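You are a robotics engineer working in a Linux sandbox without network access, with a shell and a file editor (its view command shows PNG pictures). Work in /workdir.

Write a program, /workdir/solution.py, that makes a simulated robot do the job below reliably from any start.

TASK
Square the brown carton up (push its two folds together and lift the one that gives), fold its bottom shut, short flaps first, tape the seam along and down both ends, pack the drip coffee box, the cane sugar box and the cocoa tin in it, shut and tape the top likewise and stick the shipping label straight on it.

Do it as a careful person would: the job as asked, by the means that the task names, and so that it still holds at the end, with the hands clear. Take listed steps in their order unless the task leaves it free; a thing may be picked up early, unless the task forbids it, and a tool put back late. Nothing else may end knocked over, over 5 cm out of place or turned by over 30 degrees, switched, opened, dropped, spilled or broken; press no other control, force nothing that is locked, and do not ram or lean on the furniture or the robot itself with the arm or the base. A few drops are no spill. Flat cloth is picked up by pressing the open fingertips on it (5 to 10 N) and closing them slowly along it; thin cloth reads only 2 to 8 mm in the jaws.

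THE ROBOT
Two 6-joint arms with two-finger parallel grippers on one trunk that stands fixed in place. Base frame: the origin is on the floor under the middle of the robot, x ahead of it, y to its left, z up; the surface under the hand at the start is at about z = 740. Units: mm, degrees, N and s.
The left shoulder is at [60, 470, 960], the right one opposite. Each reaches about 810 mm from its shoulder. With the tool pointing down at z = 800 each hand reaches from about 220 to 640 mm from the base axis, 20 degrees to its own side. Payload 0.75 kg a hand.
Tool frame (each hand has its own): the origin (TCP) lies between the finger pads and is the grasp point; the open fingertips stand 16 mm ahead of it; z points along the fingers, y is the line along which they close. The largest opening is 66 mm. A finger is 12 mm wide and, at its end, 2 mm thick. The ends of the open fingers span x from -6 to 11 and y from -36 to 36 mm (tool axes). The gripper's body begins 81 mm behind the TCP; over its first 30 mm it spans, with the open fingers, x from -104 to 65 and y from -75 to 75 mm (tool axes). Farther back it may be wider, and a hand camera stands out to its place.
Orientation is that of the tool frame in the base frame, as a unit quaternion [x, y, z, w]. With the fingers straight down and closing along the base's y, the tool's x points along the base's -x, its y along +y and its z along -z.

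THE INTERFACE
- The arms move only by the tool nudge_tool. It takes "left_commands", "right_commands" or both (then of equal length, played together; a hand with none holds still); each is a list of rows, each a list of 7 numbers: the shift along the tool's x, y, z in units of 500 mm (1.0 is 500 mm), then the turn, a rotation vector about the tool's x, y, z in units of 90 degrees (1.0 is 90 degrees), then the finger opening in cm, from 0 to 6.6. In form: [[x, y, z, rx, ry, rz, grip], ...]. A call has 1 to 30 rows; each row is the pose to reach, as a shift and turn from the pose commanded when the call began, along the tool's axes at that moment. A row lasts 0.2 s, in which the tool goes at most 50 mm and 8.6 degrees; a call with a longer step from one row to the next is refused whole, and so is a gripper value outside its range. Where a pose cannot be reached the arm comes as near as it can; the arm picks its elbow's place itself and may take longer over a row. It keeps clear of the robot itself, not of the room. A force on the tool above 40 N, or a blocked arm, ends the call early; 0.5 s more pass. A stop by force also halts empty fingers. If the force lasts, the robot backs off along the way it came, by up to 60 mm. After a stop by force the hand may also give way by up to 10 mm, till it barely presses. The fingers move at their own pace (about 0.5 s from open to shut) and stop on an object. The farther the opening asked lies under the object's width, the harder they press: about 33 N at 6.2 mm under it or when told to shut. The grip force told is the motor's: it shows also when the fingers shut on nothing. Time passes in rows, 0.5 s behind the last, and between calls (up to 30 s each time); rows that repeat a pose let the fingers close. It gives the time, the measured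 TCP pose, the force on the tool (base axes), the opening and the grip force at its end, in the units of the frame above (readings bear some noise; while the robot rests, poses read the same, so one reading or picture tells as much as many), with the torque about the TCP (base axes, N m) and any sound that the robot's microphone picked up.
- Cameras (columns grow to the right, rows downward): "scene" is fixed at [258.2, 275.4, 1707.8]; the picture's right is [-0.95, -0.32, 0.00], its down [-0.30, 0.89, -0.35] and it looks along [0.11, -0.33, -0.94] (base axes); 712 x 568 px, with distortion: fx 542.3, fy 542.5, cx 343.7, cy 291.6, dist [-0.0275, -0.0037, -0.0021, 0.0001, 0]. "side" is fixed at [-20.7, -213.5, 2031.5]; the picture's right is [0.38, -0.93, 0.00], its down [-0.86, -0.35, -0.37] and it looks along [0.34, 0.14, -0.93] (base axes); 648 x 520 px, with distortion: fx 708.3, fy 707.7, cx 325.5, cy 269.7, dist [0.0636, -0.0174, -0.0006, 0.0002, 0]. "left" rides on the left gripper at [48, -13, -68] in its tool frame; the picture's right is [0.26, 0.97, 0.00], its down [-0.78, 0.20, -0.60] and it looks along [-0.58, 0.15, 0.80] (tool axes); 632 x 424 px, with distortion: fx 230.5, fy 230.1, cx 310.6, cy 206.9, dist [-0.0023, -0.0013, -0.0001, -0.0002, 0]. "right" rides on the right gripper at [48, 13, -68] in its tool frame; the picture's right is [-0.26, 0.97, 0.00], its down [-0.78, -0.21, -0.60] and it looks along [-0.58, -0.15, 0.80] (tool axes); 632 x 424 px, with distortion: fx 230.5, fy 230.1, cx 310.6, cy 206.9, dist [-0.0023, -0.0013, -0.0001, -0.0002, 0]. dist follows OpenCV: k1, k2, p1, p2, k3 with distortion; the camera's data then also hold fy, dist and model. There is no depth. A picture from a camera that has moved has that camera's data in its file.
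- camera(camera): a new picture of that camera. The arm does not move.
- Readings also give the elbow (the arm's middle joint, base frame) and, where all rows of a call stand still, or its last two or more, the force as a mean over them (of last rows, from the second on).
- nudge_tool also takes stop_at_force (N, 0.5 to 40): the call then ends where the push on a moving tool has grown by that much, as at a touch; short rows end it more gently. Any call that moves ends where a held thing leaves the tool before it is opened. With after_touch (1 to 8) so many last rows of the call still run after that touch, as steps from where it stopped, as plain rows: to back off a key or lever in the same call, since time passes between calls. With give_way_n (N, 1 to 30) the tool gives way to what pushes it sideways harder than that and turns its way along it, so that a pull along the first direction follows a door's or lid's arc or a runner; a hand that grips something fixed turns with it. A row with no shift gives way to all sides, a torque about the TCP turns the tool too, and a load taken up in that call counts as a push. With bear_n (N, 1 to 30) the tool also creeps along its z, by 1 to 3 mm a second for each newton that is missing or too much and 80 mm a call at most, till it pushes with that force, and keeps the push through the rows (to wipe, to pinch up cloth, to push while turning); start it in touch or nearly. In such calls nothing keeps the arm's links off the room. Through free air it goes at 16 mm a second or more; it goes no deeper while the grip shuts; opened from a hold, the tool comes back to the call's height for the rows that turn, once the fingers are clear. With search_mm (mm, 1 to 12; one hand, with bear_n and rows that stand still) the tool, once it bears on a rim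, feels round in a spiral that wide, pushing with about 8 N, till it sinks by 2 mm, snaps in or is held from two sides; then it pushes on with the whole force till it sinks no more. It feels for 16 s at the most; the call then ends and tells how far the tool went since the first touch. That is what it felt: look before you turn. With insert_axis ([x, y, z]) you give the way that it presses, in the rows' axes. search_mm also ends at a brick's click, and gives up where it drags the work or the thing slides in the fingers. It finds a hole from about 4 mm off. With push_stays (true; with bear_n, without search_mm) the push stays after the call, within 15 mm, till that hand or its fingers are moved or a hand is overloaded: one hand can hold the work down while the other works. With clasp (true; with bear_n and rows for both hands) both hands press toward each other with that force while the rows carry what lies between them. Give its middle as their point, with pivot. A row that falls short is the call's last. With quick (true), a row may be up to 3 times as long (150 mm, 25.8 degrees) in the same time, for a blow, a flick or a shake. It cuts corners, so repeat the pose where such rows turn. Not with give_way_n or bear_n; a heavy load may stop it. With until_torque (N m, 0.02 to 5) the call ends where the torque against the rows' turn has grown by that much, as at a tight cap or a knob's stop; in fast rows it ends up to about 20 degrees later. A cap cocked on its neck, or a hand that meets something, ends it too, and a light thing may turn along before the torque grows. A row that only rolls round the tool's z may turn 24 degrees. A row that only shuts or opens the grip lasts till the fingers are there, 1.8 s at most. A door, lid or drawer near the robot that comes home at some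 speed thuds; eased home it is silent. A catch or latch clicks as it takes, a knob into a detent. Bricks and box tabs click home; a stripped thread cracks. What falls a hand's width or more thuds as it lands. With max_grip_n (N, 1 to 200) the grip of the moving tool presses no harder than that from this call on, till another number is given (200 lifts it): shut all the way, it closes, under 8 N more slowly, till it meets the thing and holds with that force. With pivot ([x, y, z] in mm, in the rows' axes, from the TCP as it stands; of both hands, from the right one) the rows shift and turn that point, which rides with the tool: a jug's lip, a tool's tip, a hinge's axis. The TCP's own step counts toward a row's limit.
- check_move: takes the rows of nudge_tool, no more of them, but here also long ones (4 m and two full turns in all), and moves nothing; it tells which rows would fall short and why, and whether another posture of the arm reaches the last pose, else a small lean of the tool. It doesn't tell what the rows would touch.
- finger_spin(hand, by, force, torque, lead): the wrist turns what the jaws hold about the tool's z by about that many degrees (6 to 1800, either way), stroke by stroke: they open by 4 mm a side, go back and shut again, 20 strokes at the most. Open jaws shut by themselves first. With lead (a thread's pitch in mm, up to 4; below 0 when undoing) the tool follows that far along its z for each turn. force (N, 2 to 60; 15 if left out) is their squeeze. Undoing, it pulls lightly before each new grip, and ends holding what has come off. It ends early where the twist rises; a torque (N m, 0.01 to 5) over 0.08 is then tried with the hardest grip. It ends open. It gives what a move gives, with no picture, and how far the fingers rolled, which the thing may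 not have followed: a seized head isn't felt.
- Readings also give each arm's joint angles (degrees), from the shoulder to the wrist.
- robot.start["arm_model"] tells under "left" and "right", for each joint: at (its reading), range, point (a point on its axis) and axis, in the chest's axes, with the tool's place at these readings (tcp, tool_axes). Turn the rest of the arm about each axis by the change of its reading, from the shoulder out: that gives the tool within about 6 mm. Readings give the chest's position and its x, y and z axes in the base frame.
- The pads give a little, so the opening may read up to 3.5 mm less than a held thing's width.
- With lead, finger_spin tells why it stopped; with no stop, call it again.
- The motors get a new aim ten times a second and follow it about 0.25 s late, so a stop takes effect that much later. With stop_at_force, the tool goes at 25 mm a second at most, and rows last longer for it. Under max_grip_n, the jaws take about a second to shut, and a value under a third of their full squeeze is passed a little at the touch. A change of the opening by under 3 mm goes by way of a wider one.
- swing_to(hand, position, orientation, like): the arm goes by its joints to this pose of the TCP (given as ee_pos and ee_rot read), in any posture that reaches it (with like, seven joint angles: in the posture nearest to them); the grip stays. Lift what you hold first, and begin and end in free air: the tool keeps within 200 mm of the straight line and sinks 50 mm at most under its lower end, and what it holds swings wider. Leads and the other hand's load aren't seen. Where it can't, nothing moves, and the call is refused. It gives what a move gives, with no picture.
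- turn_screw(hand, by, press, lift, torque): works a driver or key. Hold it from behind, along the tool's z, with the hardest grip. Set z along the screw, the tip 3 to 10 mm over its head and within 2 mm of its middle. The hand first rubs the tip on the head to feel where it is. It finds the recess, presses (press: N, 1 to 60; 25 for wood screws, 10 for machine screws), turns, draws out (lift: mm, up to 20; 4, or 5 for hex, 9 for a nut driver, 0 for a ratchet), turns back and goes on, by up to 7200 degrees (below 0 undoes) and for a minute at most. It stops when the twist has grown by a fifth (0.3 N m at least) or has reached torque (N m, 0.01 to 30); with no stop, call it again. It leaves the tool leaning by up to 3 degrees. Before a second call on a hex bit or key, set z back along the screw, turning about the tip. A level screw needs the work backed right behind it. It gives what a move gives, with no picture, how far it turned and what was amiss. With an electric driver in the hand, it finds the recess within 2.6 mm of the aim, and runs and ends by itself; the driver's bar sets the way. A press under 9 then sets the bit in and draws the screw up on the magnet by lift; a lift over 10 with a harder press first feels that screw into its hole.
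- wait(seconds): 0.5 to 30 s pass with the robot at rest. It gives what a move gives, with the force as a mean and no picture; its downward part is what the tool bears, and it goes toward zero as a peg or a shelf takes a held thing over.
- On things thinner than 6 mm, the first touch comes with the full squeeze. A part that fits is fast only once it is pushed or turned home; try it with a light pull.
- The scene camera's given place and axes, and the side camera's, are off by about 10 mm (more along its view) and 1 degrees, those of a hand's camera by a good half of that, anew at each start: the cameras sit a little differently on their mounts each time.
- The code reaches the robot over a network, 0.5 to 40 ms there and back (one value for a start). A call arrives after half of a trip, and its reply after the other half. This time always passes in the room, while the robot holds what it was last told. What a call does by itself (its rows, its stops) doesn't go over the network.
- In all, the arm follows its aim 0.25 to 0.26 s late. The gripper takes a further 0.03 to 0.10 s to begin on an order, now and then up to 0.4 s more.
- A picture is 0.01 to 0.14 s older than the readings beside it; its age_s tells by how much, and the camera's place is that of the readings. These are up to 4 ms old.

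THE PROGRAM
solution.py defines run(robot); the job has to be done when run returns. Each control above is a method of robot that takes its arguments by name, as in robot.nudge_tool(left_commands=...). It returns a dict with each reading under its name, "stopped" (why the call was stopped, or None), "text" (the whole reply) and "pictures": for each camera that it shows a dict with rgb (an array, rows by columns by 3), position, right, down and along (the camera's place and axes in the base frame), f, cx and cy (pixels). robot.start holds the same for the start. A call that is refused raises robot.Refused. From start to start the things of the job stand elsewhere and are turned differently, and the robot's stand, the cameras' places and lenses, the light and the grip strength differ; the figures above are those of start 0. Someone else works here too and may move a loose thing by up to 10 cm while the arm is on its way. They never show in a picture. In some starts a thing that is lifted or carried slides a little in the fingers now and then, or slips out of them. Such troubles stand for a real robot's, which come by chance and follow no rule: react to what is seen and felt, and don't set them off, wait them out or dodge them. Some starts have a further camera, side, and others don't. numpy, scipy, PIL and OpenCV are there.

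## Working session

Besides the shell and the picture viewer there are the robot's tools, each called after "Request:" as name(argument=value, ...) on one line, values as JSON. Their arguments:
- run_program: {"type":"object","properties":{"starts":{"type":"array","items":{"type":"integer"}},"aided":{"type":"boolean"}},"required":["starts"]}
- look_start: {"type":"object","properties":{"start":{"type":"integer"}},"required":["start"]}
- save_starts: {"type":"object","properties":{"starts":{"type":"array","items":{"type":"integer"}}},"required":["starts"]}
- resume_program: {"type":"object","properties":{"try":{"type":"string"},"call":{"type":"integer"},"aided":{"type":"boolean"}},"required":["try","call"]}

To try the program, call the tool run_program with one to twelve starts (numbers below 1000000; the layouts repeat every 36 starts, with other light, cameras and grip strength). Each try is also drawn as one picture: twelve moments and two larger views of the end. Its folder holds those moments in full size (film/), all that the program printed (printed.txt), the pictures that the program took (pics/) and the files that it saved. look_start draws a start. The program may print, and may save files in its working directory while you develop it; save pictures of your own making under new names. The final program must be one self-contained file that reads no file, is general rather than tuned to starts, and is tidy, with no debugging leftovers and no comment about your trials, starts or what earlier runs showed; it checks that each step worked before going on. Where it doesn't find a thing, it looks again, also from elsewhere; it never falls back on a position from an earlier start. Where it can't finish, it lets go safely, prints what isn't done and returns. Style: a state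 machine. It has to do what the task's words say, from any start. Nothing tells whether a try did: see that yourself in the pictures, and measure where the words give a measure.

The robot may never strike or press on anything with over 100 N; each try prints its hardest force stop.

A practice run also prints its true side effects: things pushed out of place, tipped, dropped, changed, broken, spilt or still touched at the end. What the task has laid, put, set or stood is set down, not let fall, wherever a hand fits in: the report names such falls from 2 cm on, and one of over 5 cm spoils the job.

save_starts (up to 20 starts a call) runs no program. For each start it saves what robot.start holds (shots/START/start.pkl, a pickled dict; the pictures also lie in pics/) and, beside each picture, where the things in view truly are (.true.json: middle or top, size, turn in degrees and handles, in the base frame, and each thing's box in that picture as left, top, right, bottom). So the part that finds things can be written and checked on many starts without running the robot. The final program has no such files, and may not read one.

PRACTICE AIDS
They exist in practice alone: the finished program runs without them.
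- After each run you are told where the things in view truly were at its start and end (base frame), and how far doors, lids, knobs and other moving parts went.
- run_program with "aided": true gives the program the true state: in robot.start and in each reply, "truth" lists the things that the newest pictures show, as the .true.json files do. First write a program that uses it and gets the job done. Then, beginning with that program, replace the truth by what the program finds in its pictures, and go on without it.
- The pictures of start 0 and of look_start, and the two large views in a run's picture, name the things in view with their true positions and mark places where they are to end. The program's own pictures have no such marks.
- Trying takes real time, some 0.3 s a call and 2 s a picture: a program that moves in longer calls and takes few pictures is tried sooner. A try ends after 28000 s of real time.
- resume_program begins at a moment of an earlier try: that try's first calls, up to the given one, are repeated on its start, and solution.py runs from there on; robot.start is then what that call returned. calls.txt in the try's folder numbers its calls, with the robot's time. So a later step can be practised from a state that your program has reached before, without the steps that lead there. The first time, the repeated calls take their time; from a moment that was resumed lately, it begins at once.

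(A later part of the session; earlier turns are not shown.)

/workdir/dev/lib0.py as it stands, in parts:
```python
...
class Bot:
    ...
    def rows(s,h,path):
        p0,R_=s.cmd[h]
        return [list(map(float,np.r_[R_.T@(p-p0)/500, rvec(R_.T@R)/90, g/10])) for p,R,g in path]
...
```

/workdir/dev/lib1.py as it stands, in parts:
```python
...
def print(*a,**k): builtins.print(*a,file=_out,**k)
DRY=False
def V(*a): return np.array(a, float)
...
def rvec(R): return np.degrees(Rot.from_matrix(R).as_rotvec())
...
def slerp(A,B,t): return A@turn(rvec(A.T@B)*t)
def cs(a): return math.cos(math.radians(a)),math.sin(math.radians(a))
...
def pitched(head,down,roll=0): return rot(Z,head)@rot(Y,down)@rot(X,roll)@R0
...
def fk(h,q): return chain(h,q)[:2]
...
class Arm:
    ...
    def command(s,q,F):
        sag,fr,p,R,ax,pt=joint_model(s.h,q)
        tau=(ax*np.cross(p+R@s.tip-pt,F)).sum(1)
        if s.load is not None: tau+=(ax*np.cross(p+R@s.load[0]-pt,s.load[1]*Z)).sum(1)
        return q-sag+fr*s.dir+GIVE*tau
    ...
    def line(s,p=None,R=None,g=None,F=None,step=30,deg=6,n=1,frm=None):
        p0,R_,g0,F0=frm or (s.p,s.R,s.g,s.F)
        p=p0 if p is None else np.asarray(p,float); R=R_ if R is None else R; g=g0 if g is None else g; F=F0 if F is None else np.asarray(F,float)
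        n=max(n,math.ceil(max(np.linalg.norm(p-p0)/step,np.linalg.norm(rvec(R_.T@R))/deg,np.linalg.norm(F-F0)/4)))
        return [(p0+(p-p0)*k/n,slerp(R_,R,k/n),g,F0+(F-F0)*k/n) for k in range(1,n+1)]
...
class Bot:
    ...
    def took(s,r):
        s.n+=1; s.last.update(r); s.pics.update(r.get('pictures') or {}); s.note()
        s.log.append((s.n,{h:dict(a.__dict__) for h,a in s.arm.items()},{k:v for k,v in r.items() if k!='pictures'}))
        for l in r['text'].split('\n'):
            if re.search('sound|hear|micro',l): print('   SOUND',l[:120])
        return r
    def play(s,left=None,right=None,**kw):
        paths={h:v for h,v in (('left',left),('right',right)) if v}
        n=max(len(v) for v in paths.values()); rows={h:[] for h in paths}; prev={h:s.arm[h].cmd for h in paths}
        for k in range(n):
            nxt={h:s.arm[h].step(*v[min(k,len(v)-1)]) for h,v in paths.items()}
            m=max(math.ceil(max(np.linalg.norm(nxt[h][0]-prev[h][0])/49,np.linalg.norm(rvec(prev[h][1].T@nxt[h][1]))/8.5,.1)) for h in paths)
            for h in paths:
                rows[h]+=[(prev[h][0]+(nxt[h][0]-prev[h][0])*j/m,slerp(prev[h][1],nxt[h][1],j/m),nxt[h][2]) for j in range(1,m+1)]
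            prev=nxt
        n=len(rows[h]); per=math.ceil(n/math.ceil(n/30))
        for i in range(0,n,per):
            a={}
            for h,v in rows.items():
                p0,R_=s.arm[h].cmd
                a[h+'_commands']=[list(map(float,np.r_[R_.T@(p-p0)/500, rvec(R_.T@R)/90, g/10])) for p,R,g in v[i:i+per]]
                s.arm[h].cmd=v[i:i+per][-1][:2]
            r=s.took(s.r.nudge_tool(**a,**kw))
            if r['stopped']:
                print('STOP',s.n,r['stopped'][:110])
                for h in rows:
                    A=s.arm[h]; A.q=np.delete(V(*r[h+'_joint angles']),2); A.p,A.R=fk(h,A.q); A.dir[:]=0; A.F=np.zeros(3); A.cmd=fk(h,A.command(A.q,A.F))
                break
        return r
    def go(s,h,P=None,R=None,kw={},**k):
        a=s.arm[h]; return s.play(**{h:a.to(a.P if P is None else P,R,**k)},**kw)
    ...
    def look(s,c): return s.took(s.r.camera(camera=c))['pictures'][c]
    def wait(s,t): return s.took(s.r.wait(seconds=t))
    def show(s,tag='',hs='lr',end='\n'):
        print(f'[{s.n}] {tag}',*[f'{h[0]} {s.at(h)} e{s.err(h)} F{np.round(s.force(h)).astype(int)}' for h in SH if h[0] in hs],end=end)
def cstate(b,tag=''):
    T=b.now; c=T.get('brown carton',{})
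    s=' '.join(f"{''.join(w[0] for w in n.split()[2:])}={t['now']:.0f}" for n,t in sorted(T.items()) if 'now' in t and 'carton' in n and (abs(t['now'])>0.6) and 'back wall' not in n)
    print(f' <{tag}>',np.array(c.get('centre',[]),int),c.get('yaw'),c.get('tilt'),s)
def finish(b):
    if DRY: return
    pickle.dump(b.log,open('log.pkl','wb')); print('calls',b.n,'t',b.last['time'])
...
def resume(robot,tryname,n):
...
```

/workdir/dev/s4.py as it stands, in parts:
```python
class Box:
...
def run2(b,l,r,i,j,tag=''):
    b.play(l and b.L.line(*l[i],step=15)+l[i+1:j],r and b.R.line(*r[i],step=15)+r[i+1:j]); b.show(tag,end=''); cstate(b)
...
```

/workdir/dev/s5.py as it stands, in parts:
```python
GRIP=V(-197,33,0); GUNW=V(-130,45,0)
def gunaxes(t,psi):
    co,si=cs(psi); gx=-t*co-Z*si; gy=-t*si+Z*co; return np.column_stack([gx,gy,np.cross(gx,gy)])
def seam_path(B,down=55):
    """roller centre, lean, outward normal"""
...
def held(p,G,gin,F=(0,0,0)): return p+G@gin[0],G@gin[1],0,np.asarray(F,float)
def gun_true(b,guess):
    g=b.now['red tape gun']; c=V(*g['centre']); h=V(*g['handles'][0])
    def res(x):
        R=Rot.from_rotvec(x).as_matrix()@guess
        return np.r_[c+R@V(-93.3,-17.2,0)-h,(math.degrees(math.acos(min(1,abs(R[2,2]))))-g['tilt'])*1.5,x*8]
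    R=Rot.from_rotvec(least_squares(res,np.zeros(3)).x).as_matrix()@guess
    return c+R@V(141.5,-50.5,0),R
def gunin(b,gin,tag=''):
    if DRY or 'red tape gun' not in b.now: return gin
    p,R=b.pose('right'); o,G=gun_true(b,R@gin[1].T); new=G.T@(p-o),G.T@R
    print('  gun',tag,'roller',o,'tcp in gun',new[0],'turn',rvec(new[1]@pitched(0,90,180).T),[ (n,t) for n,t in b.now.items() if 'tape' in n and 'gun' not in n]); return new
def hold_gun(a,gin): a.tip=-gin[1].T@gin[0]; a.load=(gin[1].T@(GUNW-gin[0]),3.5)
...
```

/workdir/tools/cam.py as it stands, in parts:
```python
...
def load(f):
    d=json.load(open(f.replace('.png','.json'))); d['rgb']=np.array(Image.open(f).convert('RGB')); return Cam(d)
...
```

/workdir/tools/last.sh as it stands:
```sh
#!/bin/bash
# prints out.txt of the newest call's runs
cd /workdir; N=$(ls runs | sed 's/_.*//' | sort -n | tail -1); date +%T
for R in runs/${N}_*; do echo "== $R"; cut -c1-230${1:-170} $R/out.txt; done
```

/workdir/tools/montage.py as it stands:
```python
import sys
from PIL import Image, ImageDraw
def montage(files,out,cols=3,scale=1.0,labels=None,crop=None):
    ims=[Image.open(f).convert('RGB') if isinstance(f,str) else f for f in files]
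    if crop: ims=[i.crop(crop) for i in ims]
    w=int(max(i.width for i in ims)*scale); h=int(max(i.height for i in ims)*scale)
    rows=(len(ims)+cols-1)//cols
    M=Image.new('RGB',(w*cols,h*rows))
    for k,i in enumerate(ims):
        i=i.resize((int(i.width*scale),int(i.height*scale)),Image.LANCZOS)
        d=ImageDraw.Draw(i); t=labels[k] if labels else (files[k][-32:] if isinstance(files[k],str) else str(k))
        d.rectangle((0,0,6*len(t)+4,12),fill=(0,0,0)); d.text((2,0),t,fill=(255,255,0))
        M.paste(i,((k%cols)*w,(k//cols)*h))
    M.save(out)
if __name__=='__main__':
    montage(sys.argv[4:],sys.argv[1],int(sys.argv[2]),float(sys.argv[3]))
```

```bash
cd /workdir; cat dev/s5.py dev/e12.py dev/e9.py; cat tools/mk.sh tools/out.sh tools/dry.py
```

```text
GRIP=V(-197,33,0); GUNW=V(-130,45,0)
def gunaxes(t,psi):
    co,si=cs(psi); gx=-t*co-Z*si; gy=-t*si+Z*co; return np.column_stack([gx,gy,np.cross(gx,gy)])
def seam_path(B,down=55):
    """roller centre, lean, outward normal"""
    t=-B.u; e=108.5; r=12; P=[]
    at=lambda s,h:B.c+t*s+Z*(h+5.2)
    for h in np.linspace(-down,0,6): P.append((at(-e-r,h),118,-t))
    for a in(22,45,68): co,si=cs(a); P.append((at(-e-r*co,r*si),118,-t*co+Z*si))
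    for s in np.linspace(-e,e,19): P.append((at(s,r),I(s,[-e,-20,e-10],[118,105,42]),Z))
    for a in(22,45,68): co,si=cs(a); P.append((at(e+r*si,r*co),42,t*si+Z*co))
    for h in np.linspace(0,-down,6): P.append((at(e+r,h),42,t))
    return P
def held(p,G,gin,F=(0,0,0)): return p+G@gin[0],G@gin[1],0,np.asarray(F,float)
def gun_true(b,guess):
    g=b.now['red tape gun']; c=V(*g['centre']); h=V(*g['handles'][0])
    def res(x):
        R=Rot.from_rotvec(x).as_matrix()@guess
        return np.r_[c+R@V(-93.3,-17.2,0)-h,(math.degrees(math.acos(min(1,abs(R[2,2]))))-g['tilt'])*1.5,x*8]
    R=Rot.from_rotvec(least_squares(res,np.zeros(3)).x).as_matrix()@guess
    return c+R@V(141.5,-50.5,0),R
def gunin(b,gin,tag=''):
    if DRY or 'red tape gun' not in b.now: return gin
    p,R=b.pose('right'); o,G=gun_true(b,R@gin[1].T); new=G.T@(p-o),G.T@R
    print('  gun',tag,'roller',o,'tcp in gun',new[0],'turn',rvec(new[1]@pitched(0,90,180).T),[ (n,t) for n,t in b.now.items() if 'tape' in n and 'gun' not in n]); return new
def hold_gun(a,gin): a.tip=-gin[1].T@gin[0]; a.load=(gin[1].T@(GUNW-gin[0]),3.5)
def gun_lift(o,G,gin):
    w=[held(o,G,gin)]; G=rot(Z,90); o=V(500,-470,769)-G@GRIP; e=V(-108,113,-29)
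    for r in np.linspace(0,60,11): A=G@rot(X,-r); w.append(held(o+G@e-A@e+Z*(2+r/30),A,gin))
    w.append(raised(w[-1],V(20,0,60)))
    w.append((V(500,-470,1060),pitched(0,0,0),0,np.zeros(3)))
    return w
def pick_gun(b):
    g=b.T['red tape gun']; G=rot(Z,g['yaw']); o=V(*g['centre'])+G@V(141.5,-50.5,0); a=b.R; a.tip=V(0,0,16)
    gin=(GRIP+V(0,0,-6),pitched(0,90,180)); w=gun_lift(o,G,gin); op=lambda k,d:(k[0]+d*Z,k[1],44,k[3])
    r,=enter(b,right=[[op(w[0],130),op(w[0],40),op(w[0],0)]+w])
    for i in range(3): run2(b,None,r,i,i+1,'to gun')
    b.play(right=a.line(g=0,n=5)); print(b.last['right_finger_gap']); run2(b,None,r,4,5,'slid'); run2(b,None,r,5,15,'rolled'); hold_gun(a,gin)
    for i in(15,16): run2(b,None,r,i,i+1,'lift')
    b.look('side'); b.wait(.5); gin=gunin(b,gin); hold_gun(a,gin); return gin
def run(robot):
    b=resume(robot,'021_start84',34)
    try:
        c2=V(384,-65,866.5); H=-58
        c,u=pose(b,c2,H); b.things=[(c,head(u),(108,78),993)]
        shut(b,Box(c,u,913)); c,u=pose(b,c2,H); straddle(b,Box(c,u,913)); c,u=pose(b,c2,H)
        assert DRY or min(b.T[f'brown carton {s} bottom flap']['now'] for s in('front','back'))>80
        B=Box(c,u,912); b.things=[(B.c,head(u),(108,78),925)]
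        gin=pick_gun(b); S=seam_path(B); a=b.R
        p,psi,n=S[0]; b.play(right=a.line(*held(p+n*50,gunaxes(-B.u,psi),gin))); b.look('side'); b.wait(.5); gin=gunin(b,gin,'before'); hold_gun(a,gin)
        W=[held(p,gunaxes(-B.u,psi),gin,-n*(4+3*n[2])) for p,psi,n in S]
        b.play(right=a.line(*W[0][:3],step=8)); b.show('at wall',end=''); cstate(b); b.play(right=a.line(*W[0],n=4)); b.wait(1.5); b.show('press',end=''); cstate(b); gunin(b,gin)
        for i,j in((1,6),(6,10),(10,16)):
            run2(b,None,W,i,j,'tape'); b.look('side'); b.look('scene'); b.look('left'); b.wait(.5); gunin(b,gin)
    finally: finish(b)
def run(robot):
    b=Bot(robot); s=start_no(); v=s//36
    try:
        u,hd,z=toggle(b)
        if ang(b)<6: return
        overbend(b,u,hd,z,135,40); b.wait(1); cstate(b)
        c,u,vv,w=frame(b); hd=head(u); print(c,u,vv,w)
        g,f,p,ro=[(0,15,30,0),(20,15,30,0),(66,15,25,0),(0,22,20,0)][v]
        clasp2(b,c,hd,0,p,f,g,ro)
        c2=V(400,-70,740+126.5)
        k=[(c,hd,0,p),(c+95*Z,hd,0,0),((c+c2)/2*V(1,1,0)+915*Z,-85,-45,0),(c2+45*Z,-80,-90,0),(c2-1*Z,-80,-90,0)]
        for i in range(4): carry2(b,k[i:i+2],f,ro); print('     ',frame(b)[0])
        letgo(b,V(*cs(-80),0)); b.look('side'); b.look('scene'); cstate(b); print(frame(b))
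    finally: finish(b)
cd /workdir; cat dev/lib1.py dev/s1.py dev/s2.py dev/plan.py dev/s3.py dev/s4.py dev/s5.py "$@" > solution.py
cd /workdir; tools/last.sh | grep -v LIMIT | tail -n +${1:-1} | sed -E 's/([lr]) \[[^]]*\] e/\1 e/g; s/ +/ /g; s/\[ /[/g; s/ rw=[0-9]+//' | cut -c1-${2:-260}
"""dry run of solution.py: tools/dry.py TRY CALL  (kinematics only, truth frozen)"""
import sys,pickle,builtins
src=open('/workdir/solution.py').read(); G={}
exec(src,G); G['DRY']=True
class Fake:
    dry=True
    def __init__(s,start): s.start=start
    def __getattr__(s,n): return lambda **k:dict(stopped=None,text='',pictures={k.get('camera'):None})
start={}
if len(sys.argv)>2:
    for k,a,r in pickle.load(open(f'/workdir/runs/{sys.argv[1]}/log.pkl','rb')):
        start.update(r)
        if k==int(sys.argv[2]): break
else:
    start=pickle.load(open(f'/workdir/shots/{sys.argv[1]}/start.pkl','rb'))
    start['truth']=pickle.load(open(f'/workdir/runs/013_start84/log.pkl','rb'))[0][2]['truth']
def show(s,tag='',hs='lr',end=''):
    builtins.print(f'[{s.n}] {tag:8s}',*[f"{h[0]} {a.q.round().astype(int)} {getattr(a,'worst',0):.0f}" for h,a in s.arm.items()])
    for a in s.arm.values(): a.worst=0
G['Bot'].show=show; G['cstate']=lambda *a:None
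G['run'](Fake(start))
```

View /workdir/start0/pics/000_scene.png

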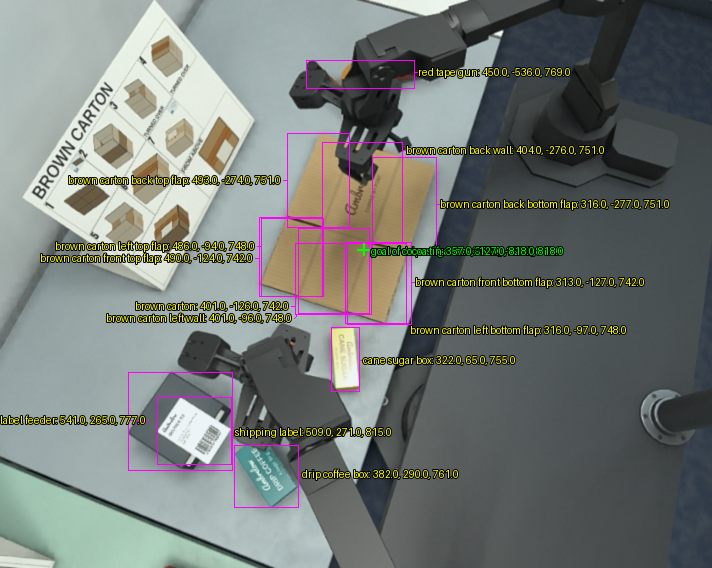

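```bash
cd /workdir; ls runs | tail -30; ls runs/030_start84 runs/030_start84/pics; tools/out.sh 40 300 | tail -50; tail -25 runs/030_start84/calls.txt
```

```text
009_start48
009_start84
010_start12
010_start48
011_start12
011_start48
011_start84
012_start12
012_start48
013_start12
013_start120
013_start48
013_start84
014_start84
015_start84
016_start84
017_start84
018_start84
019_start84
020_start84
021_start84
022_start84
023_start84
024_start84
025_start84
026_start84
027_start84
028_start84
029_start84
030_start84
runs/030_start84:
calls.txt
film
film.png
log.pkl
out.txt
pics
printed.txt
solution.py

runs/030_start84/pics:
047_scene.json
047_scene.png
049_side.json
049_side.png
090_scene.json
090_scene.png
092_side.json
092_side.png
098_scene.json
098_scene.png
100_side.json
100_side.png
115_side.json
115_side.png
118_side.json
118_side.png
125_side.json
125_side.png
126_scene.json
126_scene.png
127_left.json
127_left.png
130_side.json
130_side.png
131_scene.json
131_scene.png
132_left.json
132_left.png
135_side.json
135_side.png
136_scene.json
136_scene.png
137_left.json
137_left.png
 gun roller [492.1 -435.4 858.5] tcp in gun [-204. 23.7 0.5] turn [13.8 0.7 3.4] []
 gun before roller [508.4 -181.8 869. ] tcp in gun [-196.6 21.3 0.1] turn [-4.9 -8.3 4.7] []
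 SOUND heard: thud
STOP 95 stopped in row 7 (right hand): the held thing left the tool; the commanded pose is now the measured one
[95] at wall l e[-1.1 -4.8 15.4] F[0 2 5] r e[0.2 -0.3 -0.2] F[2 0 -1] <> [310 -105 866] -54.0 90 bbf=84 fbf=86 ftf=1 lbf=90 lw=89 rbf=89
[97] press l e[-0.4 -5.2 16.9] F[0 1 4] r e[-10.7 7.3 -0.6] F[1 -1 2] <> [310 -105 866] -54.0 90 bbf=82 fbf=84 ftf=1 lbf=89 lw=89 rbf=89
[98] tape l e[-0.3 -5.4 17.4] F[0 1 5] r e[-7.8 9.2 2.1] F[0 0 -4] <> [310 -105 866] -54.0 90 bbf=81 fbf=83 ftf=1 lbf=89 lw=89 rbf=89
[103] tape l e[-0.3 -6. 18. ] F[-1 0 4] r e[-6. -7. -21.5] F[5 1 0] <> [310 -105 866] -54.0 90 bbf=80 fbf=82 ftf=1 lbf=89 lw=89 rbf=89
[108] tape l e[-0.3 -6.3 18.8] F[-1 0 4] r e[-2.7 -9.5 -20.4] F[1 -1 -2] <> [310 -105 866] -54.0 90 bbf=80 fbf=81 ftf=1 lbf=89 lw=89 rbf=89
calls 112 t 173.4
88 150.8 s nudge_tool
89 154.6 s nudge_tool
90 154.6 s camera
91 155.7 s wait
92 157.7 s nudge_tool
93 157.7 s camera
94 158.8 s wait
95 161.0 s nudge_tool
96 162.3 s nudge_tool
97 164.3 s wait
98 166.1 s nudge_tool
99 166.2 s camera
100 166.2 s camera
101 166.3 s camera
102 167.3 s wait
103 168.8 s nudge_tool
104 168.8 s camera
105 168.9 s camera
106 168.9 s camera
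107 170.0 s wait
108 172.2 s nudge_tool
109 172.2 s camera
110 172.2 s camera
111 172.3 s camera
112 173.4 s wait
```

```bash
cd /workdir; python3 - <<'E'
import cv2,numpy as np
ims=[cv2.imread(f'runs/030_start84/pics/{n}_side.png') for n in (115,118,125)]
print(ims[0].shape)
o=np.hstack([cv2.resize(i,None,fx=1,fy=1) for i in ims]); cv2.imwrite('view/a.png',o)
E
cat runs/030_start84/printed.txt | tail -30 | cut -c1-400; python3 - <<'E'
import pickle
L=pickle.load(open('/workdir/runs/030_start84/log.pkl','rb'))
for k,a,r in L:
    if 82<=k<=96: print(k,r.get('time'),r.get('right_finger_gap'),r.get('right_gripper_force'),r.get('right_ee_pos'),r.get('right_contact_force'),r.get('right_ft_torque'))
print([x for x in L if x[0]==95][0][2]['text'][:1500])
E
```

```text
(520, 648, 3)
82 138.4 44.0 0.0 [405.5, -485.4, 892.7] [0.9, 0.2, 1.0] [0.04, -0.03, -0.02]
83 140.1 44.0 0.2 [405.8, -485.8, 804.6] [1.4, -0.8, 1.3] [0.02, 0.01, 0.03]
84 141.3 44.0 0.0 [405.7, -486.0, 764.2] [1.0, -0.1, 1.7] [0.01, 0.01, 0.01]
85 143.0 22.8 21.0 [405.4, -485.8, 763.8] [-0.5, 0.8, 3.0] [0.07, -0.1, 0.14]
86 146.4 21.8 20.4 [499.6, -472.2, 764.4] [-3.5, -0.2, -2.3] [-0.18, -0.18, -0.1]
87 149.2 21.8 21.4 [436.8, -466.6, 821.5] [0.7, 1.0, -1.1] [-0.21, -0.03, -0.09]
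88 150.8 21.8 21.5 [459.9, -466.2, 885.4] [-0.4, 0.9, -8.1] [-0.37, -0.07, -0.02]
89 154.6 21.8 21.2 [499.9, -469.6, 1060.3] [0.3, -0.3, -7.1] [0.17, 0.11, -0.05]
90 None None None None None None
91 155.7 21.8 21.2 [500.0, -469.5, 1060.9] [1.3, -0.3, -6.5] [0.16, 0.08, -0.07]
92 157.7 21.8 21.5 [537.6, -289.5, 1032.4] [-4.2, -0.8, -4.1] [-0.08, -0.11, 0.0]
93 None None None None None None
94 158.8 21.8 21.2 [538.0, -289.2, 1032.4] [-4.4, -1.1, -3.3] [-0.09, -0.17, 0.03]
95 161.0 0.0 15.4 [512.1, -249.5, 1035.0] [1.9, -0.1, -1.1] [0.07, 0.01, 0.07]
96 162.3 0.0 14.8 [502.2, -240.9, 1022.6] [0.7, -0.2, 1.8] [-0.04, 0.04, -0.07]
time: 161.0
left_ee_pos: [340.3, -20.5, 945.3]
left_ee_rot: [0.455, 0.796, -0.201, 0.345]
left_contact_force: [0.4, 2.0, 4.6]
left_ft_torque: [0.05, 0.03, 0.01]
left_finger_gap: 66.0
left_gripper_force: 0.5
left_joint angles: [60.3, 19.2, 0.0, 99.2, -0.9, 14.6, 1.5]
left_elbow: [137.8, 334.9, 1222.7]
right_ee_pos: [512.1, -249.5, 1035.0]
right_ee_rot: [-0.113, 0.722, 0.373, 0.571]
right_contact_force: [1.9, -0.1, -1.1]
right_ft_torque: [0.07, 0.01, 0.07]
right_finger_gap: 0.0
right_gripper_force: 15.4
right_joint angles: [16.0, 6.7, 0.0, 125.6, -38.5, -44.8, 51.8]
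right_elbow: [153.3, -445.1, 1250.9]
right joints allow a turn about the tool's z of: [120.0, -220.0]
chest position: [0.1, -0.1, 960.0]
chest axes: [[1.0, 0.0, 0.0001], [0.0, 1.0, -0.0001], [-0.0001, 0.0001, 1.0]]
heard: thud
stopped in row 7 (right hand): the held thing left the tool; the commanded pose is now the measured one
```

View /workdir/view/a.png

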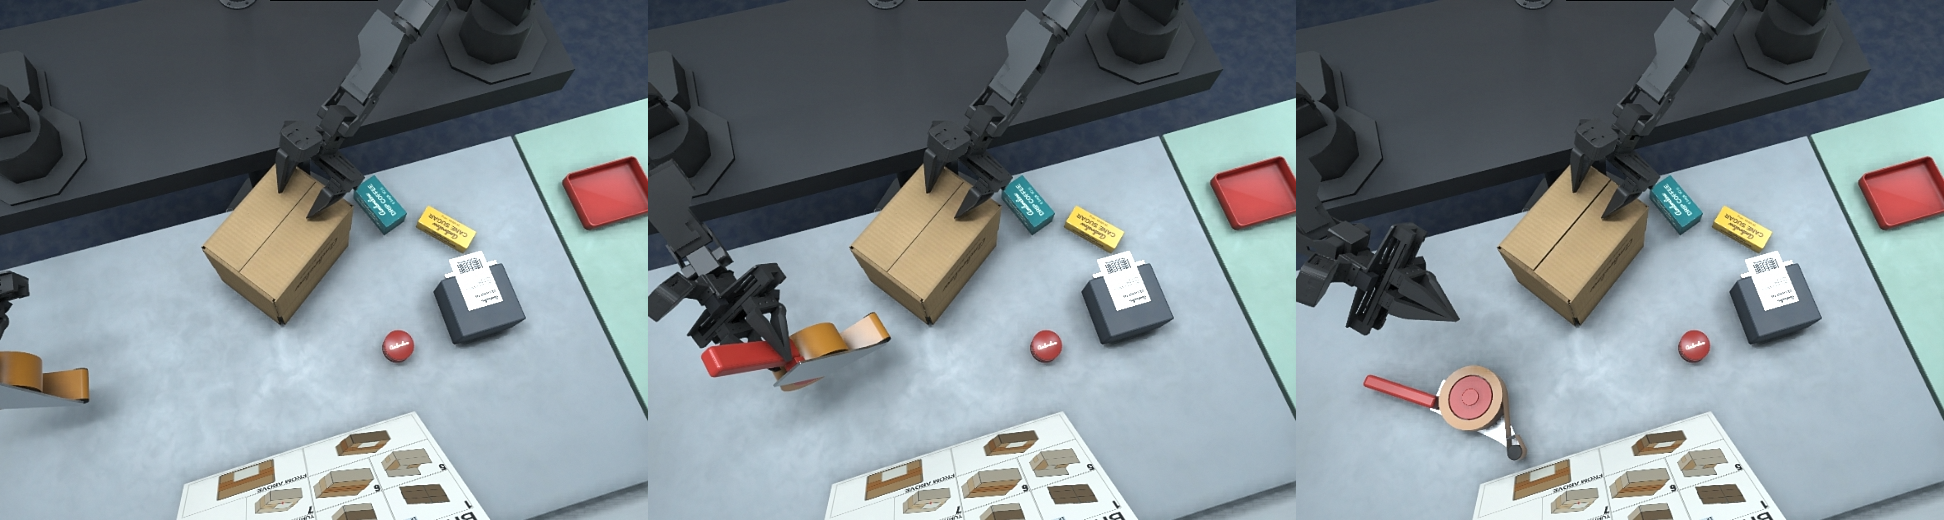

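```bash
cd /workdir; python3 - <<'E'
s=open('dev/lib1.py').read()
a=s.index("        n=len(rows[h]); per="); e=s.index("    def go(s,h")
new='''        return s.send(rows,**kw)
    def send(s,rows,tough=False,**kw):
        n=len(next(iter(rows.values()))); per=math.ceil(n/math.ceil(n/30))
        for i in range(0,n,per):
            a={}
            for h,v in rows.items():
                p0,R_=s.arm[h].cmd
                a[h+'_commands']=[list(map(float,np.r_[R_.T@(p-p0)/500, rvec(R_.T@R)/90, g/10])) for p,R,g in v[i:i+per]]
                s.arm[h].cmd=v[i:i+per][-1][:2]
            r=s.took(s.r.nudge_tool(**a,**kw))
            if r['stopped']:
                print('STOP',s.n,r['stopped'][:110]); m=re.search(r'row (\\d+)',r['stopped']); k=i+(int(m.group(1)) if m else 1)-1
                rest={}
                for h,A in s.arm.items():
                    old=A.cmd; q=np.delete(V(*r[h+'_joint angles']),2); d=A.dir; A.dir=0*d; A.cmd=fk(h,A.command(q,np.zeros(3))); A.dir=d
                    if h not in rows: rest[h]=[(*old,A.g)]
                    elif tough: rest[h]=rows[h][min(k+1,n-1):]
                    else: A.q=q; A.p,A.R=fk(h,q); A.dir=0*d; A.F=np.zeros(3)
                if rest:
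                    m=max(map(len,rest.values()))
                    for h,v in rest.items():
                        p0,R_=s.arm[h].cmd; rest[h]=[(p0+(v[0][0]-p0)*t,slerp(R_,v[0][1],t),v[0][2]) for t in(.25,.5,.75)]+v+v[-1:]*(m-len(v))
                    s.send(rest,tough=False,**kw)
                break
        return r
'''
open('dev/lib1.py','w').write(s[:a]+new+s[e:])
E
cat > dev/e13.py <<'E'
def run(robot):
    b=resume(robot,'030_start84',94)
    try:
        B=Box(V(372,-58,0),V(*cs(-54),0),912); a=b.R; S=seam_path(B)
        gin=(GRIP+V(0,0,-6),pitched(0,90,180))
        b.look('side'); b.wait(.5); gin=gunin(b,gin); hold_gun(a,gin)
        b.wait(6); b.look('side'); b.wait(.5); gin=gunin(b,gin,'6 s'); print(b.last['right_finger_gap'])
        if not DRY and b.last['right_finger_gap']<5: return
        p,psi,n=S[0]; b.play(right=a.line(*held(p+n*30,gunaxes(-B.u,psi),gin),step=10)); b.look('side'); b.wait(.5); gin=gunin(b,gin,'before'); hold_gun(a,gin)
        W=[held(p,gunaxes(-B.u,psi),gin,-n*(2+3*n[2])) for p,psi,n in S]
        b.play(right=a.line(*W[0][:3],step=8)); b.show('at wall',end=''); cstate(b); b.play(right=a.line(*W[0],n=4)); b.look('side'); b.wait(1.5); b.show('press',end=''); cstate(b); gunin(b,gin)
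        if not DRY and b.last['right_finger_gap']<5: return
        for i,j in((1,4),(4,6),(6,8),(8,10),(10,13),(13,16)):
            run2(b,None,W,i,j,'tape'); b.look('side'); b.look('scene'); b.look('left'); b.wait(.5); gunin(b,gin)
    finally: finish(b)
E
tools/mk.sh dev/e13.py; python3 tools/dry.py 030_start84 94 | tail -12
```

```text
21.8
[103] at wall  l [ 60  20 100   0  15   0] 530 r [ 19  11 127 -22 -50  43] 538
[106] press    l [ 60  20 100   0  15   0] 0 r [ 19  11 127 -22 -50  43] 320
[107] tape     l [ 60  20 100   0  15   0] 0 r [ 19   6 126 -25 -44  46] 328
[112] tape     l [ 60  20 100   0  15   0] 0 r [ 19   3 124 -27 -40  49] 335
[117] tape     l [ 60  20 100   0  15   0] 0 r [ 20   2 124 -27 -39  50] 337
[122] tape     l [ 60  20 100   0  15   0] 0 r [ 21   1 124 -25 -38  48] 337
[127] tape     l [ 60  20 100   0  15   0] 0 r [ 31  -2 125 -10 -33  31] 335
[132] tape     l [ 60  20 100   0  15   0] 0 r [ 40  -3 124   9 -31  10] 336
```

Request:
resume_program(try="030_start84", call=94, aided=true)

```text
start 84: the program ran to its end; ended at 191 s after 42 calls; force stops 0; side effects: mo carton back bottom is still touched; mo carton front bottom is still touched; mo gun is still touched; picture: runs/031_start84/film.png
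truly, at the start (base frame, mm): drip coffee box middle [317.0, 152.0, 761.0], turned -160.0 degrees; brown carton inside top [388.0, -47.0, 818.0], turned -90.0 degrees; cane sugar box middle [403.0, 263.0, 755.0], turned -139.0 degrees; cocoa tin middle [599.0, 94.0, 760.0], turned 92.0 degrees; shipping label middle [531.0, 258.0, 815.0], turned -90.0 degrees; brown carton back bottom flap middle [344.0, -197.0, 751.0], turned to 0.0 degrees (shut 90.0, open 0.0); brown carton front bottom flap middle [344.0, -47.0, 742.0], turned to 0.0 degrees (shut 90.0, open 0.0); brown carton left bottom flap middle [348.0, -17.0, 748.0], turned to 0.0 degrees (shut 90.0, open 0.0); brown carton back wall middle [433.0, -197.0, 751.0], turned to 178.0 degrees (shut 90.0, open 0.0); brown carton left wall middle [433.0, -17.0, 748.0], turned to 2.0 degrees (shut 90.0, open 0.0); brown carton back top flap middle [522.0, -197.0, 751.0], turned to 0.0 degrees (shut 90.0, open 0.0); brown carton front top flap middle [522.0, -47.0, 742.0], turned to 0.0 degrees (shut 90.0, open 0.0); brown carton left top flap middle [518.0, -17.0, 748.0], turned to 0.0 degrees (shut 90.0, open 0.0); label feeder middle [564.0, 258.0, 777.0], turned -90.0 degrees; red tape gun middle [457.0, -458.0, 769.0], turned 10.0 degrees
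truly, at the end (base frame, mm): brown carton middle [310.0, -105.0, 866.0], turned -54.0 degrees; drip coffee box middle [317.0, 152.0, 761.0], turned -160.0 degrees; brown carton inside top [372.0, -61.0, 911.0], turned -54.0 degrees; cane sugar box middle [403.0, 263.0, 755.0], turned -139.0 degrees; cocoa tin middle [599.0, 94.0, 760.0], turned 92.0 degrees; shipping label middle [531.0, 258.0, 815.0], turned -90.0 degrees; brown carton left bottom flap middle [332.0, -5.0, 913.0], turned to 90.0 degrees (shut 90.0, open 0.0); brown carton front bottom flap middle [341.0, -83.0, 917.0], turned to 90.3 degrees (shut 90.0, open 0.0); brown carton back bottom flap middle [404.0, -39.0, 918.0], turned to 89.1 degrees (shut 90.0, open 0.0); red tape gun middle [445.0, -179.0, 1042.0], turned -147.0 degrees; brown carton left wall middle [310.0, 26.0, 866.0], turned to 89.5 degrees (shut 90.0, open 0.0); brown carton back wall middle [435.0, -17.0, 866.0], turned to 90.5 degrees (shut 90.0, open 0.0); brown carton right bottom flap middle [412.0, -117.0, 913.0], turned to 90.0 degrees (shut 90.0, open 0.0); brown carton left top flap middle [310.0, 26.0, 781.0], turned to 0.0 degrees (shut 90.0, open 0.0); brown carton right wall middle [435.0, -148.0, 866.0], turned to 89.5 degrees (shut 90.0, open 0.0); brown carton front top flap middle [311.0, -105.0, 778.0], turned to 1.7 degrees (shut 90.0, open 0.0)
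truly, parts that move: brown carton back bottom flap turns from 90 (shut) to 0 (open) degrees: 0 at the start, 0 to 90.3 on the way, 89.1 at the end; brown carton front bottom flap turns from 90 (shut) to 0 (open) degrees: 0 at the start, -0.1 to 90.3 on the way, 90.3 at the end; brown carton left bottom flap turns from 90 (shut) to 0 (open) degrees: 0 at the start, 0 to 127.8 on the way, 90 at the end; brown carton back wall turns from 90 (shut) to 0 (open) degrees: 178 at the start, 90.5 to 178 on the way, 90.5 at the end; brown carton left wall turns from 90 (shut) to 0 (open) degrees: 2 at the start, 2 to 89.5 on the way, 89.5 at the end; brown carton back top flap turns from 90 (shut) to 0 (open) degrees: 0 at the start, -3.3 to 0.9 on the way, -0.1 at the end; brown carton front top flap turns from 90 (shut) to 0 (open) degrees: 0 at the start, -1.7 to 5.2 on the way, 1.7 at the end; brown carton left top flap turns from 90 (shut) to 0 (open) degrees: 0 at the start, 0 to 0 on the way, 0 at the end
```

```bash
cd /workdir; tools/out.sh 1 420; ls runs/031_start84/pics | grep png | tr '\n' ' '; python3 tools/montage.py view/a.png 3 0.9 $(ls runs/031_start84/pics/*side.png | tail -8) runs/031_start84/film/$(ls runs/031_start84/film | tail -1)
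```

```text
18:42:37
== runs/031_start84
 gun roller [615.2 -181.3 874.4] tcp in gun [-202.6 24.8 6.8] turn [-47.8 -31.5 11. ] []
 gun 6 s roller [616.2 -181.1 875.7] tcp in gun [-202.4 24.8 6.8] turn [-47.8 -31.5 11. ] []
21.7
 gun before roller [462.6 -184.6 871.5] tcp in gun [-193.6 23.7 6.1] turn [-47.8 -31.5 11.1] []
[103] at wall l e[-2.2 -4. 10.9] F[-3 6 24] r e[0.4 -0.6 0.3] F[6 0 -6] <> [310 -105 866] -54.0 90 bbf=89 fbf=90 ftf=2 lbf=90 lw=90 rbf=90
[106] press l e[-2.2 -4. 10.9] F[-3 5 24] r e[-3.6 5.2 0.8] F[6 -1 -6] <> [310 -105 866] -54.0 90 bbf=89 fbf=90 ftf=2 lbf=90 lw=90 rbf=90
 gun roller [439.9 -151. 862.6] tcp in gun [-193.5 22.3 6.9] turn [-47.9 -31.3 11.3] []
[107] tape l e[-2.2 -4. 10.9] F[-3 4 24] r e[-5.8 5.6 1.6] F[1 0 -7] <> [310 -105 866] -54.0 90 bbf=89 fbf=90 ftf=2 lbf=90 lw=90 rbf=90
 gun roller [437.1 -150.7 897.4] tcp in gun [-193.1 23. 5.5] turn [-47.8 -31.5 11.1] []
[112] tape l e[-2.2 -4.1 10.9] F[-3 6 23] r e[-7. 5.9 2.7] F[0 0 -7] <> [310 -105 866] -54.0 90 bbf=89 fbf=90 ftf=2 lbf=90 lw=90 rbf=90
 gun roller [436.2 -149.4 921.5] tcp in gun [-192.8 24. 5.8] turn [-47.7 -31.6 11. ] []
[117] tape l e[-2.2 -4.1 10.9] F[-4 5 23] r e[-8.7 6.9 -2.5] F[2 0 -5] <> [310 -105 866] -54.0 90 bbf=89 fbf=90 ftf=2 lbf=90 lw=90 rbf=90
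 gun roller [433.7 -145.2 924.2] tcp in gun [-192.7 23.5 5.7] turn [-47.6 -32. 10.9] []
[122] tape l e[-2.2 -4.1 10.9] F[-3 6 22] r e[-1.3 -2.2 -8.8] F[7 0 -5] <> [310 -105 866] -54.0 90 bbf=89 fbf=90 ftf=2 lbf=90 lw=90 rbf=90
 gun roller [435.8 -147.5 920.6] tcp in gun [-193.2 23.1 4.9] turn [-47.4 -32.4 10.7] []
[127] tape l e[-2.2 -4.1 10.9] F[-2 5 23] r e[4.4 -8.2 -10.6] F[8 -1 -4] <> [310 -105 866] -54.0 90 bbf=89 fbf=90 ftf=2 lbf=90 lw=90 rbf=90
 gun roller [391.6 -182.3 914.8] tcp in gun [-191.6 20. -2.8] turn [-24. -18.7 5.3] []
[132] tape l e[-2.2 -4.2 10.9] F[-3 4 24] r e[-3.3 -3.9 -11.5] F[6 2 -3] <> [310 -105 866] -54.0 90 bbf=89 fbf=90 ftf=2 lbf=90 lw=90 rbf=90
 gun roller [388.6 -144. 907.2] tcp in gun [-192.7 22.3 10.6] turn [-58.3 -15.1 6.7] []
calls 136 t 191.5
122_side.png 126_side.png 130_side.png 134_side.png 138_side.png 139_scene.png 140_left.png 143_side.png 144_scene.png 145_left.png 148_side.png 149_scene.png 150_left.png 153_side.png 154_scene.png 155_left.png 158_side.png 159_scene.png 160_left.png 163_side.png 164_scene.png 165_left.png 
```

View /workdir/view/a.png

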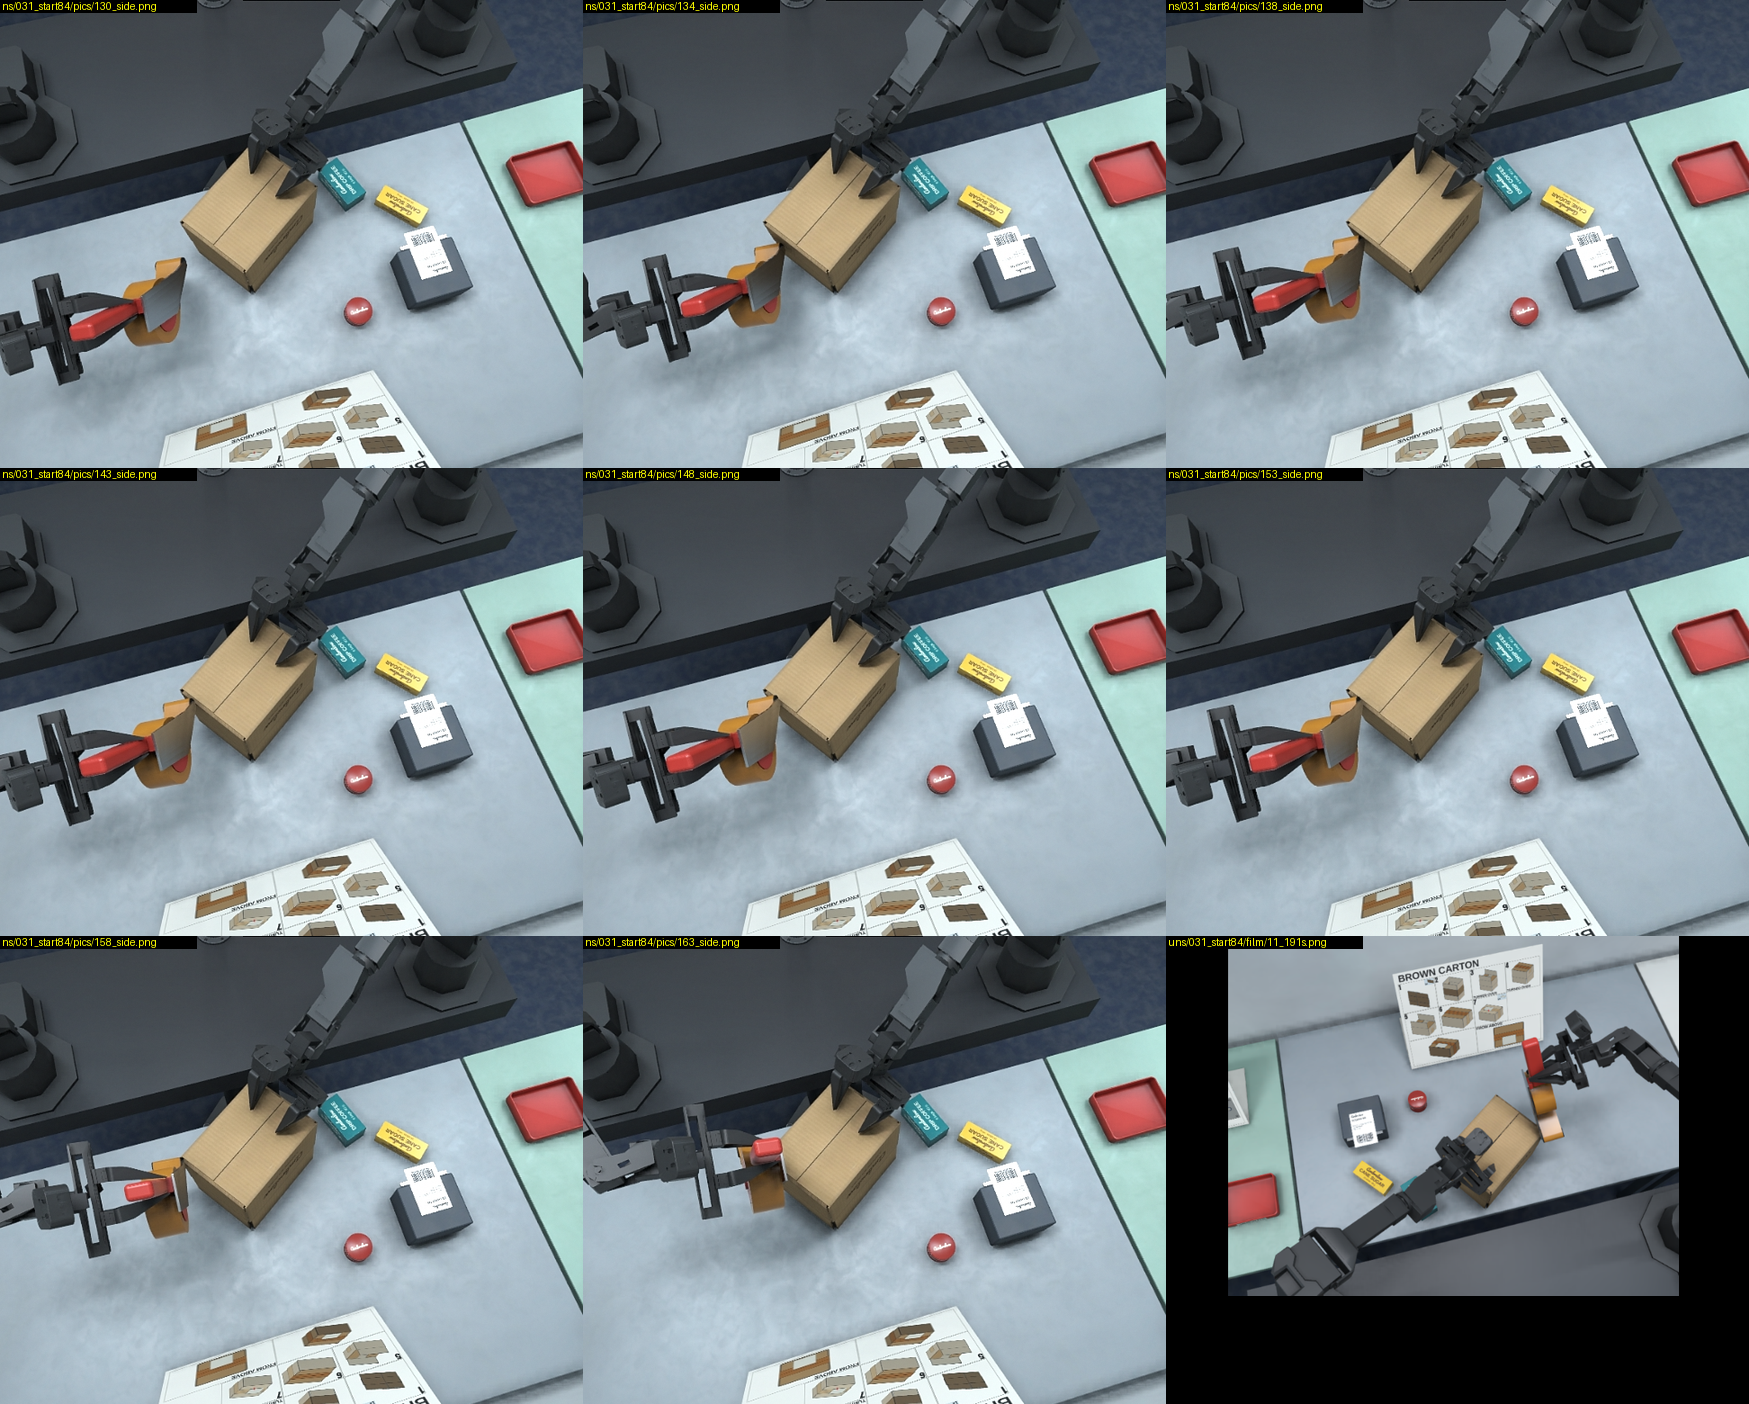

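```bash
cd /workdir; python3 - <<'E'
s=open('dev/s5.py').read()
s=s.replace("return np.r_[c+R@V(-93.3,-17.2,0)-h,(math.degrees(math.acos(min(1,abs(R[2,2]))))-g['tilt'])*1.5,x*8]","return np.r_[c+R@V(-93.3,-17.2,0)-h,100*(R[:,2]@guess[:,1])]")
s=s.replace("gun_true(b,R@gin[1].T)","gun_true(b,R@pitched(0,90,180).T)")
open('dev/s5.py','w').write(s)
import pickle
L=pickle.load(open('/workdir/runs/031_start84/log.pkl','rb'))
for k,a,r in L:
    if k in(96,102):
        t=r['truth']; t=t['things'] if isinstance(t,dict) else t
        print([x for x in t if 'gun' in x['name']])
E
sed -i 's/b.wait(6); b.look(.side.); b.wait(.5); gin=gunin(b,gin,.6 s.); //' dev/e13.py; tools/mk.sh dev/e13.py; python3 tools/dry.py 030_start84 94 | tail -2
```

```text
[{'name': 'red tape gun', 'centre': [550.0, -281.0, 966.0], 'size': [307.0, 125.0, 58.0], 'yaw': 78.0, 'tilt': 103, 'foot_top_z': [799.0, 1132.0], 'handles': [[535.0, -315.0, 1053.0]]}]
[{'name': 'red tape gun', 'centre': [528.0, -274.0, 973.0], 'size': [307.0, 125.0, 58.0], 'yaw': 145.0, 'tilt': 102, 'foot_top_z': [805.0, 1141.0], 'handles': [[547.0, -298.0, 1063.0]]}]
[124] tape     l [ 60  20 100   0  15   0] 0 r [ 31  -2 125 -10 -33  31] 335
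[129] tape     l [ 60  20 100   0  15   0] 0 r [ 40  -3 124   9 -31  10] 336
```

Request:
resume_program(try="030_start84", call=94, aided=true)

```text
start 84: the program ran to its end; ended at 169 s after 10 calls; force stops 0; side effects: mo carton back bottom is still touched; mo carton front bottom is still touched; picture: runs/032_start84/film.png
truly, at the start (base frame, mm): drip coffee box middle [317.0, 152.0, 761.0], turned -160.0 degrees; brown carton inside top [388.0, -47.0, 818.0], turned -90.0 degrees; cane sugar box middle [403.0, 263.0, 755.0], turned -139.0 degrees; cocoa tin middle [599.0, 94.0, 760.0], turned 92.0 degrees; shipping label middle [531.0, 258.0, 815.0], turned -90.0 degrees; brown carton back bottom flap middle [344.0, -197.0, 751.0], turned to 0.0 degrees (shut 90.0, open 0.0); brown carton front bottom flap middle [344.0, -47.0, 742.0], turned to 0.0 degrees (shut 90.0, open 0.0); brown carton left bottom flap middle [348.0, -17.0, 748.0], turned to 0.0 degrees (shut 90.0, open 0.0); brown carton back wall middle [433.0, -197.0, 751.0], turned to 178.0 degrees (shut 90.0, open 0.0); brown carton left wall middle [433.0, -17.0, 748.0], turned to 2.0 degrees (shut 90.0, open 0.0); brown carton back top flap middle [522.0, -197.0, 751.0], turned to 0.0 degrees (shut 90.0, open 0.0); brown carton front top flap middle [522.0, -47.0, 742.0], turned to 0.0 degrees (shut 90.0, open 0.0); brown carton left top flap middle [518.0, -17.0, 748.0], turned to 0.0 degrees (shut 90.0, open 0.0); label feeder middle [564.0, 258.0, 777.0], turned -90.0 degrees; red tape gun middle [457.0, -458.0, 769.0], turned 10.0 degrees
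truly, at the end (base frame, mm): brown carton middle [310.0, -105.0, 866.0], turned -54.0 degrees; drip coffee box middle [317.0, 152.0, 761.0], turned -160.0 degrees; brown carton inside top [372.0, -61.0, 911.0], turned -54.0 degrees; cane sugar box middle [403.0, 263.0, 755.0], turned -139.0 degrees; cocoa tin middle [599.0, 94.0, 760.0], turned 92.0 degrees; shipping label middle [531.0, 258.0, 815.0], turned -90.0 degrees; brown carton left bottom flap middle [333.0, -6.0, 913.0], turned to 90.0 degrees (shut 90.0, open 0.0); brown carton front bottom flap middle [341.0, -83.0, 917.0], turned to 90.3 degrees (shut 90.0, open 0.0); brown carton back bottom flap middle [405.0, -40.0, 918.0], turned to 89.0 degrees (shut 90.0, open 0.0); brown carton left wall middle [311.0, 26.0, 866.0], turned to 89.1 degrees (shut 90.0, open 0.0); brown carton back wall middle [436.0, -18.0, 866.0], turned to 90.9 degrees (shut 90.0, open 0.0); brown carton right bottom flap middle [413.0, -117.0, 913.0], turned to 90.0 degrees (shut 90.0, open 0.0); brown carton left top flap middle [311.0, 26.0, 781.0], turned to 0.0 degrees (shut 90.0, open 0.0); brown carton right wall middle [435.0, -148.0, 866.0], turned to 89.1 degrees (shut 90.0, open 0.0); brown carton front top flap middle [311.0, -105.0, 778.0], turned to 1.4 degrees (shut 90.0, open 0.0); brown carton back top flap middle [436.0, -18.0, 778.0], turned to -0.0 degrees (shut 90.0, open 0.0)
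truly, parts that move: brown carton back bottom flap turns from 90 (shut) to 0 (open) degrees: 0 at the start, 0 to 89.1 on the way, 89 at the end; brown carton front bottom flap turns from 90 (shut) to 0 (open) degrees: 0 at the start, 0 to 90.3 on the way, 90.3 at the end; brown carton left bottom flap turns from 90 (shut) to 0 (open) degrees: 0 at the start, 0 to 90 on the way, 90 at the end; brown carton back wall turns from 90 (shut) to 0 (open) degrees: 178 at the start, 90.5 to 178 on the way, 90.9 at the end; brown carton left wall turns from 90 (shut) to 0 (open) degrees: 2 at the start, 2 to 89.5 on the way, 89.1 at the end; brown carton back top flap turns from 90 (shut) to 0 (open) degrees: 0 at the start, -0.3 to 0 on the way, -0 at the end; brown carton front top flap turns from 90 (shut) to 0 (open) degrees: 0 at the start, 0 to 1.7 on the way, 1.4 at the end; brown carton left top flap turns from 90 (shut) to 0 (open) degrees: 0 at the start, 0 to 0 on the way, 0 at the end
```

```bash
cd /workdir; tools/out.sh 1 420; d=$(ls -d runs/* | tail -1); python3 tools/montage.py view/a.png 3 0.9 $(ls $d/pics/*side.png | tail -7) $(ls $d/pics/*left.png | tail -2)
```

```text
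18:44:46
== runs/032_start84
 gun roller [546.7 -166.4 868.8] tcp in gun [-201.3 21.3 -4.1] turn [0.7 -22.4 3.8] []
21.7
 SOUND heard: thud
STOP 100 stopped in row 1 (right hand): the held thing left the tool; the commanded pose is now the measured one
[101] at wall l e[-0.8 -5.3 11. ] F[0 0 24] r e[-0.4 0.1 0.5] F[0 0 0] <> [310 -105 866] -54.0 90 bbf=89 fbf=90 ftf=1 lbf=90 lw=89 rbf=90
[104] press l e[-0.7 -5.4 11. ] F[0 1 25] r e[-8.3 7. -0.5] F[3 1 0] <> [310 -105 866] -54.0 90 bbf=89 fbf=90 ftf=1 lbf=90 lw=89 rbf=90
calls 104 t 168.8ls: cannot access 'runs/032_start84/pics/*left.png': No such file or directory
```

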